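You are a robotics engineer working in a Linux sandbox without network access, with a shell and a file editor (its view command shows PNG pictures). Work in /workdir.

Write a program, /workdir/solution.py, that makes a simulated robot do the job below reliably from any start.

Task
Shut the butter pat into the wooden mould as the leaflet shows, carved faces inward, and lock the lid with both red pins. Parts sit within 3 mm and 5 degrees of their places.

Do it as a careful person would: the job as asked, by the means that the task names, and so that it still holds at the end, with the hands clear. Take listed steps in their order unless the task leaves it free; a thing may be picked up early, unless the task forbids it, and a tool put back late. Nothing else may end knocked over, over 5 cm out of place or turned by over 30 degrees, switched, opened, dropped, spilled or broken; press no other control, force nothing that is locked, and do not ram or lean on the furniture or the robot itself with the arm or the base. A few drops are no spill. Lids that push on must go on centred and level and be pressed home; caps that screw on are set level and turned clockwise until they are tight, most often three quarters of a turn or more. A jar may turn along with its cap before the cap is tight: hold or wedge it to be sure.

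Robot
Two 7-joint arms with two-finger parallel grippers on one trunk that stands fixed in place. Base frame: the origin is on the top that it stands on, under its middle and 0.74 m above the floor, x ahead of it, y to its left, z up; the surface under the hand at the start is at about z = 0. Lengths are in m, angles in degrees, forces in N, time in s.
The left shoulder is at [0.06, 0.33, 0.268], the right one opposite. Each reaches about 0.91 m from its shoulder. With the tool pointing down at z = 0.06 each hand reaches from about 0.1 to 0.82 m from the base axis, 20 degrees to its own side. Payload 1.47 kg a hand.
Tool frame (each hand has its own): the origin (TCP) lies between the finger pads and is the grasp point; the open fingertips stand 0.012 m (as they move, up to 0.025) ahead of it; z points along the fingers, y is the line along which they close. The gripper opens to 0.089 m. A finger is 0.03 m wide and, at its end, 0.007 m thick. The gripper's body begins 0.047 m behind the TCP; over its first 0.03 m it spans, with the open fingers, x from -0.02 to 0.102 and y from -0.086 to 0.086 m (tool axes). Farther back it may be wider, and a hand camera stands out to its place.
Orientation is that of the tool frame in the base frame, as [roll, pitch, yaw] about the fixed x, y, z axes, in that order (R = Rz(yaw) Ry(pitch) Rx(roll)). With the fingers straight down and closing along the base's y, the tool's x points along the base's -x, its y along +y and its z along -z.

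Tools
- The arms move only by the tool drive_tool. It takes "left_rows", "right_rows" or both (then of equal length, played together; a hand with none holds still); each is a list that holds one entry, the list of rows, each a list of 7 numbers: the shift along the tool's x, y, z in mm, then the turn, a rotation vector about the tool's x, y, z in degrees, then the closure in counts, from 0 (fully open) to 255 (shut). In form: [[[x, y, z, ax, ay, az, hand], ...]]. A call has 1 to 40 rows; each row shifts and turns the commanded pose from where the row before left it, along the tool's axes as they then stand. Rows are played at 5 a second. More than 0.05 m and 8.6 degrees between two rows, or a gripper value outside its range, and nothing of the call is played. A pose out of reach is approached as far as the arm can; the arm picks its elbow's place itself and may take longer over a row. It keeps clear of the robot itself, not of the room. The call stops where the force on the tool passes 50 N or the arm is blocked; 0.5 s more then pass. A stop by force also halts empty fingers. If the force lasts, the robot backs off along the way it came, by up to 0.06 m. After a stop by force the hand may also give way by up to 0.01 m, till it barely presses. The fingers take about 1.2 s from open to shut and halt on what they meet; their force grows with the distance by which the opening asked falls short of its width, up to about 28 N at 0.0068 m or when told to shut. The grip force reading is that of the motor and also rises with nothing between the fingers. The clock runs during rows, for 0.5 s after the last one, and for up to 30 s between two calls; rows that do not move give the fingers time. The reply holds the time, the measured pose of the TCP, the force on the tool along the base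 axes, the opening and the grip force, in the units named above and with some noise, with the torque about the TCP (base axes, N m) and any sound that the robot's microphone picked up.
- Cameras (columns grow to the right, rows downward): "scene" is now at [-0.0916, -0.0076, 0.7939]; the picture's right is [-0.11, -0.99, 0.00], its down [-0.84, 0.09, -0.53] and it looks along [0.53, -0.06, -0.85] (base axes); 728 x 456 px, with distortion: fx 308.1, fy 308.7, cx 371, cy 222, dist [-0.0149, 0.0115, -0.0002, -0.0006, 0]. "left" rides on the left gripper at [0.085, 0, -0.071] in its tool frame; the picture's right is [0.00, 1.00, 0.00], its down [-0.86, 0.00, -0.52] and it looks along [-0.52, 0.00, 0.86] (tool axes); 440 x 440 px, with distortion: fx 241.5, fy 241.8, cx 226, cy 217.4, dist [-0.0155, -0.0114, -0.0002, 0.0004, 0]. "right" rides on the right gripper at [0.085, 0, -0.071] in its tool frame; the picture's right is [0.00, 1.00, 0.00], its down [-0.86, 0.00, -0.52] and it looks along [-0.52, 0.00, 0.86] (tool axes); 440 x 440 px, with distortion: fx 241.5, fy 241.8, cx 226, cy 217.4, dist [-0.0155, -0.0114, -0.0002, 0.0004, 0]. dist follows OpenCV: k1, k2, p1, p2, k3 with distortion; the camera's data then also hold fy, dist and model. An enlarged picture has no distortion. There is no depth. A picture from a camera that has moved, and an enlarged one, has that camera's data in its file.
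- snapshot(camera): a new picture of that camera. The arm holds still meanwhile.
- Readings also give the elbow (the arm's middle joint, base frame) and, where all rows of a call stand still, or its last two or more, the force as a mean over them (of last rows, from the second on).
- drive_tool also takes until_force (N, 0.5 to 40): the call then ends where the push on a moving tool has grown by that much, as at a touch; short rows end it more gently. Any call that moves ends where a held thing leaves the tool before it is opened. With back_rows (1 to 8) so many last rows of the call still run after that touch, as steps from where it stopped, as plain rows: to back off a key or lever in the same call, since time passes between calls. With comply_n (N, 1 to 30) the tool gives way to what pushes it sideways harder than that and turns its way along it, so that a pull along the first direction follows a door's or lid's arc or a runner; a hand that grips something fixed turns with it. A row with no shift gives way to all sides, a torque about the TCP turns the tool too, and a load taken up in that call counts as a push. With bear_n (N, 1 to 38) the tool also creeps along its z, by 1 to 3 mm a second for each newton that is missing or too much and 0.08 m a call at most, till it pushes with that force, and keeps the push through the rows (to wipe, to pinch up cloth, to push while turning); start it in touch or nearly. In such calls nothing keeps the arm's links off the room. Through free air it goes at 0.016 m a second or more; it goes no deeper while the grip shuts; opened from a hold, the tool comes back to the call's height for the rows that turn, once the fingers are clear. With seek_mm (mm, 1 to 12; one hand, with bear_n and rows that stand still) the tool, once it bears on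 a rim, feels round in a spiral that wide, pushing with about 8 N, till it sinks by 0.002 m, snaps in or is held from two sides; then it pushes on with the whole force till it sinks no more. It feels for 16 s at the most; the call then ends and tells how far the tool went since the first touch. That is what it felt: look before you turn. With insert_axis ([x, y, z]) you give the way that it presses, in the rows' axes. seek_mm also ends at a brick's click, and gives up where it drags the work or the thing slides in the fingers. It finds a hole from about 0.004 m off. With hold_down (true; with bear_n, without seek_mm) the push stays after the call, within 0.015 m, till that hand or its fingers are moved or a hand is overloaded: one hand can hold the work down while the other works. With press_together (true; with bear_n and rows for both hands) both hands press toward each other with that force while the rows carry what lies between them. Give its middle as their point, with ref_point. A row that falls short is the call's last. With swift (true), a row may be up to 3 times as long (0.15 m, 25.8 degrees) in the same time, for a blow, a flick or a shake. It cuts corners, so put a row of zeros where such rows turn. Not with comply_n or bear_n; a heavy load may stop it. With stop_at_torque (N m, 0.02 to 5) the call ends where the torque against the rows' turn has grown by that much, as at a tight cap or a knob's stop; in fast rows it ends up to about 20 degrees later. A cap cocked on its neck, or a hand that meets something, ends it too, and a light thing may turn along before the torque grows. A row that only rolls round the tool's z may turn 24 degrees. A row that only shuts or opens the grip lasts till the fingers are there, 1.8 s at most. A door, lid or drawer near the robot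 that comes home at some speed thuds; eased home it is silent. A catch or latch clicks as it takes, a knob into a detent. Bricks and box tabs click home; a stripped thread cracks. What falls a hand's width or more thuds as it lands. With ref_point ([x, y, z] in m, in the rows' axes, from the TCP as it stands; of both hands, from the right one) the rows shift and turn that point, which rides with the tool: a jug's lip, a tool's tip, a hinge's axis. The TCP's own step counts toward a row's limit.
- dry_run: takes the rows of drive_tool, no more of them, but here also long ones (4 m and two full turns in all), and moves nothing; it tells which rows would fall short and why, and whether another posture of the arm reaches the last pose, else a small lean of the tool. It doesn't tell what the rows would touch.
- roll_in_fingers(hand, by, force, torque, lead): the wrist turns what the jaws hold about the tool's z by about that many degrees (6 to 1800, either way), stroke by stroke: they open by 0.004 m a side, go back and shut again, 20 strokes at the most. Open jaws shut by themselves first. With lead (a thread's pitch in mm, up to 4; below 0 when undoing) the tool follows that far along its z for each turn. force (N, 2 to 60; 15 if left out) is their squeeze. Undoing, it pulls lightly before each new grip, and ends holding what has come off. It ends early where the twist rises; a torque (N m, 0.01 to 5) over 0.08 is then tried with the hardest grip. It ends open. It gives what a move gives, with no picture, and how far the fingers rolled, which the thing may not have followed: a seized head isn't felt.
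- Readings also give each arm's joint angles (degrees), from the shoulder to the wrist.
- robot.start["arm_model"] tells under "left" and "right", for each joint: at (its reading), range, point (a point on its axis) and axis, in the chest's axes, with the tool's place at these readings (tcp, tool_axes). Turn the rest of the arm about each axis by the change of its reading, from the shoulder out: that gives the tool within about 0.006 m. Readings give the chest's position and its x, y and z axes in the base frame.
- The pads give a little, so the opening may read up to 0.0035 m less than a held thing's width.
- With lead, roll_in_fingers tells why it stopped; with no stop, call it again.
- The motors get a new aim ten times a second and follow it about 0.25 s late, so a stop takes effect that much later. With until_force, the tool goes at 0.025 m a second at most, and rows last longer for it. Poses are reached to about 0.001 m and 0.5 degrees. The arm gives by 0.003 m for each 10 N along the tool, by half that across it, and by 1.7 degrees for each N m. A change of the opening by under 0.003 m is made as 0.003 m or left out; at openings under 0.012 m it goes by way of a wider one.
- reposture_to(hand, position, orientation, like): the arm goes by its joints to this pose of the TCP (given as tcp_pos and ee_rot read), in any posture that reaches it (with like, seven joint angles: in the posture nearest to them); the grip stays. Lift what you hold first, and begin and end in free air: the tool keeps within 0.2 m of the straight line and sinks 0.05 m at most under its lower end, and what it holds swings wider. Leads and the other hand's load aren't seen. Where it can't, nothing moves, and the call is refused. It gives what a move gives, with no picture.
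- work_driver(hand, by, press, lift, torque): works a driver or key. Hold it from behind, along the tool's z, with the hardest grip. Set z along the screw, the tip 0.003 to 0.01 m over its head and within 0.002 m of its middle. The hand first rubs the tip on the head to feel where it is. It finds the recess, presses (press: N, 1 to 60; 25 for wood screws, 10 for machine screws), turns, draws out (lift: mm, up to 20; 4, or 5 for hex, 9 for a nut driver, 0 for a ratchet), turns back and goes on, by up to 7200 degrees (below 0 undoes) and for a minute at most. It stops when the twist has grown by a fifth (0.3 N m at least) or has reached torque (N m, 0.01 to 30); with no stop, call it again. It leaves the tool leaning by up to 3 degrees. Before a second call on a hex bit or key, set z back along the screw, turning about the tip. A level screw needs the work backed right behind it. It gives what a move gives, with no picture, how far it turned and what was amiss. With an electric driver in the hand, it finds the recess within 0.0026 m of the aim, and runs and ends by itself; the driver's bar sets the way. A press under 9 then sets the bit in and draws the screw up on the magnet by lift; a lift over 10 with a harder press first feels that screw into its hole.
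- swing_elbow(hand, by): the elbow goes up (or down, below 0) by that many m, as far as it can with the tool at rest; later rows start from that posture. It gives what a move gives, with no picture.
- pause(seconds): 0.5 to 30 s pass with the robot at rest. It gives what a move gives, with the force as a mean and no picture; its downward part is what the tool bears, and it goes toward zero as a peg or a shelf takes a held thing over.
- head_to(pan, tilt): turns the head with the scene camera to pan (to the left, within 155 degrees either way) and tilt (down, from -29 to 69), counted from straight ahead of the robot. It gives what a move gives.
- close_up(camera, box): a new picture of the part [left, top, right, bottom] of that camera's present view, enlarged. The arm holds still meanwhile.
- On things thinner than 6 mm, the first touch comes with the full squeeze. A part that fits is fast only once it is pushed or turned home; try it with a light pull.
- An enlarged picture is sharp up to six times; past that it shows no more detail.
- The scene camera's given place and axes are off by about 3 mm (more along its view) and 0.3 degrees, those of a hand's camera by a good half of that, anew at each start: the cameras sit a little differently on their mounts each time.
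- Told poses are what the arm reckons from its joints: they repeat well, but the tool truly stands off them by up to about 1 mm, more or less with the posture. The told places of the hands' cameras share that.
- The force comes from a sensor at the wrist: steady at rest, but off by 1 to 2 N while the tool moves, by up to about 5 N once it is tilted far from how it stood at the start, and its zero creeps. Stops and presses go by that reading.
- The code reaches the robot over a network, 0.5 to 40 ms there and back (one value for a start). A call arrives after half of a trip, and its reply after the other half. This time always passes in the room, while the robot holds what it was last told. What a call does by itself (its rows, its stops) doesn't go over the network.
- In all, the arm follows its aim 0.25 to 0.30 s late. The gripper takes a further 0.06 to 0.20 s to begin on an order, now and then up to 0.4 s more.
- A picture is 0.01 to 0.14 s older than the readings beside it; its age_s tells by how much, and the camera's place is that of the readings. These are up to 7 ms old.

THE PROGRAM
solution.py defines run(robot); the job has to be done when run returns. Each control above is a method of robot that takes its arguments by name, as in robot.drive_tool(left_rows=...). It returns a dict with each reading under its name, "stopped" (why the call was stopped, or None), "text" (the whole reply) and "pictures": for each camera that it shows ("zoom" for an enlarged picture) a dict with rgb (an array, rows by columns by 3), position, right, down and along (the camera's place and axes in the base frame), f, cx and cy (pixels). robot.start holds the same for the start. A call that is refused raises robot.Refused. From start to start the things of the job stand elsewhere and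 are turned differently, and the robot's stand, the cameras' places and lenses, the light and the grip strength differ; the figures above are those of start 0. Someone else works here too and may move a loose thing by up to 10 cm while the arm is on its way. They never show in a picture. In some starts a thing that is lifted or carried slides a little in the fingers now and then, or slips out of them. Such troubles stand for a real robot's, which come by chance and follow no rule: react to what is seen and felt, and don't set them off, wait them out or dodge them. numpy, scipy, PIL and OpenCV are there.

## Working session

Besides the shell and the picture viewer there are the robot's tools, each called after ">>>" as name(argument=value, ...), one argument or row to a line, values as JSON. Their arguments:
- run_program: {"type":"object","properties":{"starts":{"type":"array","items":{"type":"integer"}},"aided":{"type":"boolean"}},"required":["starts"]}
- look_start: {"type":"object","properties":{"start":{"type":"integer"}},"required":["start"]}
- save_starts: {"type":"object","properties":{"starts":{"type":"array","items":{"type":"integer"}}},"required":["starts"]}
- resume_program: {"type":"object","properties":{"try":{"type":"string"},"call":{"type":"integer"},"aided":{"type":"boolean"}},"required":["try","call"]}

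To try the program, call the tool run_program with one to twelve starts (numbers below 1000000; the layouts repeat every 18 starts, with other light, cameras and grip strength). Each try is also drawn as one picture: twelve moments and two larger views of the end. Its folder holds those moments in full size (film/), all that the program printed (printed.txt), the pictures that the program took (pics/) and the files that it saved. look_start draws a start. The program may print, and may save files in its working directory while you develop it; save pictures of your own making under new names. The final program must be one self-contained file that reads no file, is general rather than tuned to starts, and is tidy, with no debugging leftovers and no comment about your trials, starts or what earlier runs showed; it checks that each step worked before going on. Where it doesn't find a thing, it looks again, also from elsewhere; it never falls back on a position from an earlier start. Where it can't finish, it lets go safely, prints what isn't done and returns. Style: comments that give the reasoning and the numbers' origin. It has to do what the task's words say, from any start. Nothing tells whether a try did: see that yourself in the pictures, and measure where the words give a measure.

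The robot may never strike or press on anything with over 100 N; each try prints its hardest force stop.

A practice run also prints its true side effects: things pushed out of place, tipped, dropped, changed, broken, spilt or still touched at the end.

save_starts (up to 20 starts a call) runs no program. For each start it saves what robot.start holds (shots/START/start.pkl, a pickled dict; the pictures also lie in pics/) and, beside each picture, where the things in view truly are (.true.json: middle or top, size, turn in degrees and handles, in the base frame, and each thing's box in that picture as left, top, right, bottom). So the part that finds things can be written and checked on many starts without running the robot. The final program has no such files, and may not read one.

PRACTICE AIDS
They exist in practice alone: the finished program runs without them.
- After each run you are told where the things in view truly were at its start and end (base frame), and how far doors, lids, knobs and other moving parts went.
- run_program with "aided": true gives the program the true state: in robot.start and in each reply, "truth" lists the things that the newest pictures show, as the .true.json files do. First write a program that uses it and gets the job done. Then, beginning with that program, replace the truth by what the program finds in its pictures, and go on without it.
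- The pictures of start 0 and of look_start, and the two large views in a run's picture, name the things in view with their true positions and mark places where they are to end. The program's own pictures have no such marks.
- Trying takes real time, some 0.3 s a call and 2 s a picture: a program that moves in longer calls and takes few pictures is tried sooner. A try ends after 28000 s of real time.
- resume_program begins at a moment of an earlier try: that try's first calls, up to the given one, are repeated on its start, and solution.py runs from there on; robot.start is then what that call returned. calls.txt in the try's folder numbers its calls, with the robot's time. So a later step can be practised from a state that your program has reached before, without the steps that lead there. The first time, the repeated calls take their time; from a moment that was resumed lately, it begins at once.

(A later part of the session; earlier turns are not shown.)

```bash
cd /workdir; cat dev/arm.py dev/rig.py dev/build.py
```

```text
from geo import *


# ---------------------------------------------------------------------------------------------
# The hand (mm, tool frame), measured in pictures taken by the other hand's camera
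# ---------------------------------------------------------------------------------------------

WIDEST = 88.7 * MM


def fingertip(opening):
    """How far the fingertips stand ahead of the TCP: they swing on 55 mm links."""
    return math.sqrt((56 * MM) ** 2 - (opening / 2 - 9 * MM) ** 2) - 31.5 * MM


def finger_pieces(opening, length=42):
    """One finger's end: the plate with the pad and the narrower rib behind it."""
    h, t = opening / 2 / MM, fingertip(opening) / MM
    return [box((-15.5, 15.5), (h + 0.3, h + 7.15), (t - length, t)), box((-9.4, 9.4), (h + 7.15, h + 12.8), (t - length, t - 11.3))]


def hand_pieces(opening):
    h, t = opening / 2 / MM, fingertip(opening) / MM
    knee_y, knee_z = np.interp(h, (5, 13, 27, 44), (55, 61, 74, 86)), np.interp(h, (5, 13, 27, 44), (-40, -44, -52, -66))

    def link(half_width, outline):
        return [(x, y, z) for x in (-half_width, half_width) for y, z in outline]

    links = [link(14, [(h + 1, t - 42), (h + 16, t - 40), (h + 19, t - 46), (40, -58), (10, -58)]),
             link(9, [(h + 17, t - 42), (h + 10, t - 52), (knee_y, knee_z), (knee_y - 10, knee_z - 16)])]
    return mirrored(finger_pieces(opening) + links, 1) + [box((-24, 32), (-53, 53), (-150, -45))]


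@functools.lru_cache(None)
def hand_shape(opening_mm):
    """What the hand hides from its own camera."""
    return Shape(hand_pieces(opening_mm * MM), spacing=None)


@functools.lru_cache(None)
def hand_points(opening_mm):
    """Points, 4 mm apart, on the edges of the hand with its camera, for checks of close fits."""
    extras = [box((73, 106), (-20, 20), (-100, -62)), box((-58, -24), (-19, 19), (-118, -79))]
    points = []
    for piece in hand_pieces(opening_mm * MM) + extras:
        hull = ConvexHull(np.array(piece) * MM)
        for i, j in {tuple(sorted(e)) for s in hull.simplices for e in itertools.combinations(s, 2)}:
            a, b = hull.points[[i, j]]
            points.append(np.linspace(a, b, 2 + int(np.linalg.norm(b - a) / (4 * MM))))
    points = np.unique(np.concatenate(points).round(5), axis=0)
    return points[points[:, 2] > -0.12]


def hand_gap(T, opening, bodies):
    """The least distance between the hand at T and the bodies or the table."""
    points = apply(T, hand_points(round(opening / MM)))
    gap = points[:, 2].min()
    for body in bodies:
        local = apply(inv(body.T), points)
        local = local[((local > body.shape.corners.min(0) - 0.02) & (local < body.shape.corners.max(0) + 0.02)).all(1)]
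        if len(local):
            gap = min(gap, body.shape.distance(local).min())
    return min(gap, 0.02)


# ---------------------------------------------------------------------------------------------
# The arms: kinematics, postures and paths
# ---------------------------------------------------------------------------------------------

# robot.start["arm_model"] turned back to all joints at zero, where the arm points straight up
# and its joints turn about z and y by turns. The left arm is the right one's mirror image.
UPPER_ARM, FOREARM, WRIST = np.array([[52.5, 0, 293], [-77.5, 0, 342.5], [-76, 0, 247]]) * MM
TOOL_AT_ZERO = np.diag([-1.0, -1, 1])

# Balls that fill the links, laid over the scene camera's pictures: link, centre from the
# shoulder, elbow or wrist (mm, link axes), radius.
LINK_BALLS = np.array([
    (0, 0, 0, -235, 65), (0, 0, 0, -165, 55), (0, 0, 0, -100, 55), (0, 0, 0, -45, 55), (0, 0, 10, 0, 58),
    (1, 0, 85, 0, 54), (1, 0, 85, 55, 50), (1, 0, 80, 110, 54), (1, 0, 10, 115, 56), (1, 0, 0, 170, 52),
    (2, -45, 0, -70, 52), (2, -15, 0, -20, 56), (2, 0, 0, 10, 52),
    (3, 0, -80, 0, 52), (3, -38, -80, 42, 50), (3, -72, -75, 80, 50), (3, -77, -5, 85, 52), (3, -77, 0, 140, 47),
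    (4, 0, 0, -150, 46), (4, 0, 0, -100, 46), (4, 0, 25, -55, 48), (4, 0, 45, 0, 46),
    (5, 0, -25, 0, 48), (5, -40, -15, 0, 48), (5, -76, 0, 5, 50), (5, -76, 0, 60, 45)], float)
# The head's post and neck (x, y, z, radius; m).
NECK = np.array([(0, 0, z, 0.06) for z in (0.02, 0.1, 0.18, 0.26, 0.34)]
                + [(-0.025 * k, 0, 0.34 + 0.09 * k, 0.06) for k in range(1, 5)] + [(-0.11, 0, 0.8, 0.1)])
# Out to the side and high up, the shoulder's bulge to the rear: clear of the view and of the other arm.
PARKED = np.radians([90, -15, -165, 75, 0, 92, 0])


def about(axis, angle):
    c, s, o = np.cos(angle), np.sin(angle), np.zeros_like(angle)
    rows = [c, o, s, o, o + 1, o, -s, o, c] if axis == "y" else [c, -s, o, s, c, o, o, o, o + 1]
    return np.stack(rows, -1).reshape(np.shape(angle) + (3, 3))


def ball_gaps(a, b):
    """Distances between two sets of balls (..., n, 4) and (..., m, 4)."""
    squares = (a[..., :3] ** 2).sum(-1)[..., None] + (b[..., :3] ** 2).sum(-1)[..., None, :] \
        - 2 * a[..., :3] @ np.swapaxes(b[..., :3], -1, -2)
    return np.sqrt(np.maximum(squares, 0)) - a[..., 3:] - b[..., None, :, 3]


def between(A, B, step, degrees):
    """Poses on the straight way from A (left out) to B."""
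    way = untwist(inv(A) @ B)
    count = max(1, math.ceil(max(np.linalg.norm(way[:3]) / step, np.linalg.norm(way[3:]) / math.radians(degrees)) - 1e-6))
    return [A @ twist(way * k / count) for k in range(1, count + 1)]


class Chain:
    """One arm's geometry. Postures are arrays (..., 7) in radians."""

    def __init__(self, name, start):
        side = 1 if name == "right" else -1
        model = start["arm_model"][name]
        self.shoulder = np.array(start["chest position"]) + model["point"][0]
        self.sense = np.array([side, 1, side, 1, side, 1, side])
        self.limits = np.radians(model["range"])
        self.limits[3, 1] = math.radians(170)      # here the forearm meets the upper arm
        self.link = LINK_BALLS[:, 0].astype(int)
        self.centres = LINK_BALLS[:, 1:4] * [1, side, 1] * MM

    def frames(self, q):
        q = q * self.sense
        R = list(itertools.accumulate((about("zy"[i % 2], q[..., i]) for i in range(7)), np.matmul))
        elbow = self.shoulder + R[2] @ UPPER_ARM
        wrist = elbow + R[3] @ FOREARM
        origins = [self.shoulder + 0 * elbow] * 3 + [elbow, wrist, wrist, wrist + R[5] @ WRIST]
        return np.stack(R, -3), np.stack(origins, -2)

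    def tool(self, q):
        R, origins = self.frames(q)
        return pose(origins[6], R[6] @ TOOL_AT_ZERO)

    def jacobian(self, R, origins):
        axes = np.stack([R[..., i, :, 2 - i % 2] for i in range(7)], -2) * self.sense[:, None]
        return np.swapaxes(np.concatenate([np.cross(axes, origins[..., 6:, :] - origins), axes], -1), -1, -2)

    def solve(self, T):
        """All postures that reach T, with the last joint in steps of 2 degrees."""
        q7 = np.radians(np.arange(-174, 175, 2.0))
        R6 = T[:3, :3] @ TOOL_AT_ZERO @ about("z", -q7)
        span = T[:3, 3] - R6 @ WRIST - self.shoulder
        a, b = np.linalg.norm(UPPER_ARM), np.linalg.norm(FOREARM)
        bend = ((span ** 2).sum(1) - a * a - b * b) / (2 * a * b)
        q4 = np.arccos(bend.clip(-1, 1)) + math.atan2(*UPPER_ARM[::2]) - math.atan2(*FOREARM[::2])
        span4, span6 = about("y", -q4) @ UPPER_ARM + FOREARM, np.einsum("nji,nj->ni", R6, span)
        lean = span4[:, 2] / np.hypot(span6[:, 0], span6[:, 2])
        found = []
        for wrist_way, shoulder_way in itertools.product((1, -1), repeat=2):
            q6 = np.arctan2(-span6[:, 0], span6[:, 2]) + wrist_way * np.arccos(lean.clip(-1, 1))
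            span5 = np.einsum("nij,nj->ni", about("y", q6), span6)
            q5 = np.arctan2(span4[:, 1], span4[:, 0]) - np.arctan2(span5[:, 1], span5[:, 0])
            R3 = shoulder_way * R6 @ about("y", -q6) @ about("z", -q5) @ about("y", -q4)
            q1, q3 = np.arctan2(R3[:, 1, 2], R3[:, 0, 2]), np.arctan2(R3[:, 2, 1], -R3[:, 2, 0])
            q2 = shoulder_way * np.arccos((shoulder_way * R3[:, 2, 2]).clip(-1, 1))
            found.append(np.stack([q1, q2, q3, q4, q5, q6, q7], 1)[(abs(bend) < 1) & (abs(lean) < 1)])
        q = (np.concatenate(found) * self.sense + np.pi) % (2 * np.pi) - np.pi
        return q[self.play(q) > 0]

    def follow(self, q, T):
        """The postures that drive_tool ends in: it moves the joints as little as it can."""
        for _ in range(3):
            R, origins = self.frames(q)
            error = np.c_[T[:3, 3] - origins[:, 6],
                          Rot.from_matrix(T[:3, :3] @ np.swapaxes(R[:, 6] @ TOOL_AT_ZERO, 1, 2)).as_rotvec()]
            J = self.jacobian(R, origins)
            Jt = np.swapaxes(J, 1, 2)
            q = q + (Jt @ np.linalg.solve(J @ Jt + 1e-5 * np.eye(6), error[..., None]))[..., 0]
        return q, np.linalg.norm(error, axis=1) < 2e-3

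    def play(self, q):
        """Degrees left to the nearest joint limit."""
        return np.degrees(np.minimum(q - self.limits[:, 0], self.limits[:, 1] - q).min(-1))

    def strain(self, q):
        """0 for an easy posture; grows near limits and singular postures, and with a low elbow."""
        R, origins = self.frames(q)
        ease = np.linalg.svd(self.jacobian(R, origins) * np.array([[1], [1], [1], [0.3], [0.3], [0.3]]), compute_uv=False)[..., -1]
        play = self.play(q)
        strain = (np.maximum(0, 25 - play) / 12) ** 2 + (np.maximum(0, 0.09 - ease) / 0.035) ** 2 \
            + (np.maximum(0, 0.42 - origins[..., 3, 2]) / 0.1) ** 2 + 0.1 * (q[..., 2] ** 2 + q[..., 4] ** 2)
        return np.where((play > 3) & (ease > 0.025), strain, np.inf)

    def balls(self, q, carried):
        """The links' balls, then those that ride on the tool, in the base frame."""
        R, origins = self.frames(q)
        anchor = np.array([0, 0, 3, 3, 4, 4])[self.link]
        links = origins[..., anchor, :] + (R[..., self.link, :, :] @ self.centres[..., None])[..., 0]
        riding = origins[..., 6:, :] + carried[:, :3] @ np.swapaxes(R[..., 6, :, :] @ TOOL_AT_ZERO, -1, -2)
        centres = np.concatenate([links, riding], -2)
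        radii = np.r_[LINK_BALLS[:, 4] * MM, carried[:, 3]]
        return np.concatenate([centres, np.broadcast_to(radii[:, None], centres.shape[:-1] + (1,))], -1)

    def self_gap(self, balls):
        """The least distance between links that aren't neighbours, and to the neck."""
        link = np.r_[self.link, np.full(balls.shape[-2] - len(self.link), 7)]
        gaps = ball_gaps(balls, balls[..., :len(self.link), :])
        gaps = np.where(link[:, None] - self.link >= 3, gaps, 1)
        return np.minimum(gaps.min((-1, -2)), ball_gaps(balls, NECK).min((-1, -2)))


def hand_balls(opening):
    h = opening / 2 / MM
    one_side = [(0, h + 5, 6, 25), (0, h + 12, -22, 22), (0, h + 32, -48, 24), (4, 25, -75, 42)]
    middle = [(0, 0, -130, 52), (88, 0, -80, 27), (52, 0, -108, 16), (-42, 0, -98, 28)]
    return np.concatenate([one_side, np.array(one_side) * [1, -1, 1, 1], middle]) * MM


def room_gap(balls, bodies):
    """The least distance of each set of balls from the table and the bodies."""
    gaps = balls[..., 2] - balls[..., 3]
    for body in bodies:
        near = np.linalg.norm(balls[..., :3] - apply(body.T, body.shape.middle), axis=-1) < body.shape.radius + 0.12
        if near.any():
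            distance = body.shape.distance(apply(inv(body.T), balls[near][:, :3])) - balls[near][:, 3]
            gaps[near] = np.minimum(gaps[near], distance)
    return gaps.min(-1)
from arm import *
from see import *


class Trouble(Exception):
    """A step didn't work."""


class Arm(Chain):
    """One arm: its latest readings and its moves."""

    def __init__(self, rig, name):
        super().__init__(name, rig.robot.start)
        self.rig, self.name = rig, name
        self.note(rig.robot.start)
        self.aim = self.T               # the commanded pose, from which rows are counted
        self.closure = 0
        self.load = None                # what the hand holds: a Body in the tool frame
        self.lens = inv(self.T) @ View(rig.robot.start["pictures"][name]).T      # the camera's pose as told
        self.correction = np.eye(4)     # and how it truly sits

    def note(self, reply):
        def read(key):
            return np.array(reply[f"{self.name}_{key}"], float)

        self.T = pose(read("tcp_pos"), Rot.from_euler("xyz", read("ee_rot"), degrees=True).as_matrix())
        self.q = np.radians(read("joint angles"))
        self.opening, self.squeeze = float(read("opening")), float(read("finger_force"))
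        self.force = read("wrist_force")

    @property
    def other(self):
        return next(arm for arm in self.rig.arms if arm is not self)

    def riders(self, opening=None, load=None):
        """Balls in the tool frame for the hand and for a load."""
        balls = hand_balls(self.opening if opening is None else opening)
        if load is not None:
            points = apply(load.T, load.shape.points[::len(load.shape.points) // 40])
            balls = np.r_[balls, np.c_[points, np.full(len(points), 8 * MM)]]
        return balls

    def standing(self):
        return self.balls(self.q, self.riders(load=self.load))

    # ----- straight moves

    def rows(self, poses):
        steps = [untwist(inv(A) @ B) for A, B in zip([self.aim] + poses, poses)]
        return [[*map(float, v[:3] / MM), *map(float, np.degrees(v[3:])), self.closure] for v in steps]

    def drive(self, poses, **options):
        """One row for each pose. Returns why the hand didn't get there, or None."""
        for i in range(0, len(poses), 40):
            part = poses[i:i + 40]
            reply = self.rig.call("drive_tool", **{f"{self.name}_rows": [self.rows(part)]}, **options)
            distance, angle = apart(self.T, part[-1])
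            stop = reply["stopped"] or ("it fell short" if distance > 4 * MM or angle > 2 else None)
            self.aim = self.T if stop else part[-1]
            if stop:
                return stop
        return None

    def feel(self, T, force):
        """Goes slowly to T; tells whether something stopped the hand on the way."""
        return self.drive(between(self.aim, T, 5 * MM, 3), until_force=force) is not None

    def move(self, T, **options):
        """A straight move through free air."""
        stop = self.drive(between(self.aim, T, 0.02, 7), **options)
        if stop:
            raise Trouble(f"the {self.name} hand was stopped: {stop}")

    def creep(self, T, force):
        """Like feel, but true to 0.3 mm or so. The joints lag by up to a millimetre, much the same all
        along a slow move, so each step is aimed off by what the readings showed after the last."""
        start, lag = self.aim, np.zeros(6)
        way = unit(T[:3, 3] - start[:3, 3]) @ T[:3, :3]
        for goal in between(start, T, 2.5 * MM, 2):
            if self.drive([goal @ twist(-lag)], until_force=force):
                return True
            error = untwist(inv(goal) @ self.T)
            error[:3] -= way * (error[:3] @ way)
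            lag += 0.7 * error
        return False

    def set_opening(self, opening):
        self.closure = int(round(255 * (1 - min(opening, WIDEST) / WIDEST)))
        self.drive([self.aim])

    # ----- choosing postures

    def postures(self, poses, riders, bodies, keep=10):
        """Postures at poses[0] from which the straight ways through the other poses are free,
        with their costs, cheapest first. The other arm counts as parked."""
        path = [poses[0]] + [T for A, B in zip(poses, poses[1:]) for T in between(A, B, 0.04, 12)]
        parked = self.other.balls(PARKED, hand_balls(WIDEST))

        def cost(q):
            balls = self.balls(q, riders)
            links = balls[:, 10:len(LINK_BALLS)]
            gap = np.minimum.reduce([self.self_gap(balls), ball_gaps(balls, parked).min((1, 2)) - 0.005,
                                     self.rig.gap(links, bodies) - 0.005])
            return np.where(gap > 0.01, self.strain(q) + (np.maximum(0, 0.04 - gap) / 0.02) ** 2, np.inf)

        q = self.solve(path[-1])
        if len(q) == 0:
            return []
        q = q[np.argsort(self.strain(q))[:160]]
        worst = cost(q)
        chosen = []
        for i in np.argsort(worst):
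            if np.isfinite(worst[i]) and len(chosen) < keep and all(abs(q[i] - q[j]).max() > 0.35 for j in chosen):
                chosen.append(i)
        q, worst = q[chosen], worst[chosen]
        for T in path[-2::-1]:
            if len(q) == 0:
                return []
            q, reached = self.follow(q, T)
            worst = np.maximum(worst, np.where(reached, cost(q), np.inf))
            q, worst = q[np.isfinite(worst)], worst[np.isfinite(worst)]
        return [(worst[i], q[i]) for i in np.argsort(worst)]

    # ----- free moves by the joints

    def route(self, goal, bodies):
        """Postures to pass on the way to `goal`, found by growing random trees from both ends."""
        riders, other = self.riders(load=self.load), self.other.standing()

        def gap(q):
            balls = self.balls(q, riders)
            return np.minimum.reduce([self.self_gap(balls) + 0.005, ball_gaps(balls, other).min((1, 2)) - 0.01,
                                      self.rig.gap(balls[:, 10:], bodies), (balls[:, 10:, 2] - balls[:, 10:, 3]).min(1) - 0.05])

        ends = np.array([self.q, goal])
        allowed = np.minimum(gap(ends) - 0.003, 0.025)
        lean = max(0.9 if self.load else 1.7, *(np.arccos(-self.frames(ends)[0][:, 6, 2, 2]) + 0.15))

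        def free(a, b):
            q = np.linspace(a, b, 2 + int(abs(b - a).max() / 0.035))
            # Ends that are closer to something than 25 mm may be left at that distance.
            needed = np.minimum(0.025, (allowed + 0.05 * abs(q[:, None] - ends).max(2)).min(1))
            return (-self.frames(q)[0][:, 6, 2, 2] > math.cos(lean)).all() and (gap(q) > needed).all()

        if free(*ends):
            return [goal]
        random = np.random.default_rng(0)
        trees = [[ends[0]], [ends[1]]], [[None], [None]]
        for attempt in range(1500):
            side = attempt % 2
            nodes, others = trees[0][side], trees[0][1 - side]
            wish = ends[0] + random.random() * (ends[1] - ends[0]) + random.normal(0, 0.25 + attempt / 1200, 7)
            wish = wish.clip(self.limits[:, 0] + 0.1, self.limits[:, 1] - 0.1)
            near = int(np.linalg.norm(np.array(nodes) - wish, axis=1).argmin())
            new = nodes[near] + (wish - nodes[near]) * min(1, 0.6 / abs(wish - nodes[near]).max())
            if not free(nodes[near], new):
                continue
            nodes.append(new)
            trees[1][side].append(near)
            meet = int(np.linalg.norm(np.array(others) - new, axis=1).argmin())
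            if free(new, others[meet]):
                halves = []
                for tree, i in ((0, meet if side else len(nodes) - 1), (1, len(nodes) - 1 if side else meet)):
                    halves.append([])
                    while i is not None:
                        halves[-1].append(trees[0][tree][i])
                        i = trees[1][tree][i]
                way, short = halves[0][::-1] + halves[1], []
                while len(way) > 1:
                    way = way[next(k for k in range(len(way) - 1, 0, -1) if k == 1 or free(way[0], way[k])):]
                    short.append(way[0])
                return short
        return None

    def legs(self, a, b):
        """Splits a joint move till each leg keeps to reposture_to's corridor with room to spare."""
        places = self.frames(np.linspace(a, b, 15))[1][:, 6]
        straight = np.linspace(places[0], places[-1], 15)
        if np.linalg.norm(places - straight, axis=1).max() < 0.14 and places[:, 2].min() > straight[:, 2].min() - 0.035:
            return [b]
        return self.legs(a, (a + b) / 2) + self.legs((a + b) / 2, b)

    def travel(self, goal, bodies):
        if abs(goal - self.q).max() < 0.02:
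            return
        route = self.route(goal, bodies)
        if route is None:
            raise Trouble(f"no free way for the {self.name} arm")
        for q in [leg for a, b in zip([self.q] + route, route) for leg in self.legs(a, b)]:
            T = self.tool(q)
            reply = self.rig.call("reposture_to", hand=self.name, position=T[:3, 3].tolist(), like=np.degrees(q).tolist(),
                                  orientation=Rot.from_matrix(T[:3, :3]).as_euler("xyz", degrees=True).tolist())
            self.aim = self.T if reply["stopped"] else T
            if reply["stopped"]:
                raise Trouble(f"the {self.name} arm was stopped: {reply['stopped']}")

    # ----- pictures

    def look(self, points=None):
        """A picture from the hand's camera, enlarged round the points if there are any."""
        if points is None:
            picture = self.rig.call("snapshot", camera=self.name)["pictures"][self.name]
        else:
            lens = self.rig.robot.start["pictures"][self.name]
            picture = self.rig.close_up(self.name, lens, self.T @ self.lens, points)
        return View(picture, self.correction, [Body(hand_shape(round(self.opening / MM)), self.T)])

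    def calibrate(self):
        """Finds how the camera sits on its mount from the outline of the wide open fingers."""
        self.correction = np.eye(4)
        ends = np.array(mirrored(finger_pieces(WIDEST, 28), 1)) * MM
        view = self.look(apply(self.T, ends.reshape(-1, 3)))
        fingers = Shape(apply(inv(self.lens), ends) / MM, 1)
        fingers.sharp[:] = False        # black on black: only the outline shows
        view.blockers = []
        # The mounts are said to be off by about 1.5 mm, more along the view, and by 0.15 degrees.
        found = fit(fingers, view.T, [view], spread((1.2, 1.2, 2.5), 0.15))
        if found.match > 0.45:
            self.correction = inv(found.T) @ view.T
        return found.match > 0.45


class Rig:
    """The robot with both arms."""

    def __init__(self, robot):
        self.robot = robot
        self.arms = [Arm(self, "left"), Arm(self, "right")]
        self.area = None                # the corners of the table's part that is known to be clear

    def call(self, control, **arguments):
        try:
            reply = getattr(self.robot, control)(**arguments)
        except self.robot.Refused as refusal:
            raise Trouble(f"{control} was refused: {refusal}") from None
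        if "left_tcp_pos" in reply:
            for arm in self.arms:
                arm.note(reply)
        return reply

    def gap(self, balls, bodies):
        """Room round the balls. Where the cameras haven't surveyed, things up to 0.3 m tall may stand."""
        outside = 1.0 if self.area is None else np.maximum(self.area[0] - balls[..., :2], balls[..., :2] - self.area[1]).max(-1)
        return np.minimum(room_gap(balls, bodies), np.maximum(-outside, balls[..., 2] - 0.3 - balls[..., 3]).min(-1))

    def close_up(self, camera, lens, T, points):
        local = apply(inv(T), points)
        uv = [lens["cx"], lens["cy"]] + lens["f"] * local[:, :2] / np.maximum(local[:, 2:], 0.02)
        size = np.array(lens["rgb"].shape[1::-1])
        low, high = uv.min(0).clip(0, size), uv.max(0).clip(0, size)
        half = size / 2 * np.clip(((high - low + 12) / size).max(), 1 / 6, 1)     # no more detail past 6 times
        middle = ((low + high) / 2).clip(half, size - half)
        corners = [int(v) for v in np.r_[middle - half, middle + half]]
        return self.call("close_up", camera=camera, box=corners)["pictures"]["zoom"]

    def overview(self):
        """The scene camera's view of the whole table, from four pictures enlarged 2.5 times."""
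        self.call("head_to", pan=0, tilt=60)
        wide = View(self.call("snapshot", camera="scene")["pictures"]["scene"])
        tiles = [View(self.call("close_up", camera="scene", box=[u, v, u + 291, v + 182])["pictures"]["zoom"])
                 for u in (95, 360) for v in (50, 185)]
        return mosaic(wide, tiles).cover(np.concatenate([arm.standing() for arm in self.arms] + [NECK[:5]]))
import sys,re
out=''
for f in sys.argv[1:]:
    s=open(f'/workdir/dev/{f}.py').read()
    s=re.sub(r'^from (geo|arm|rig|parts|see|job|shapes|table|hold) import \*\n','',s,flags=re.M)
    out+=s.rstrip('\n')+'\n\n'
open('/workdir/solution.py','w').write(out.rstrip('\n')+'\n')
```

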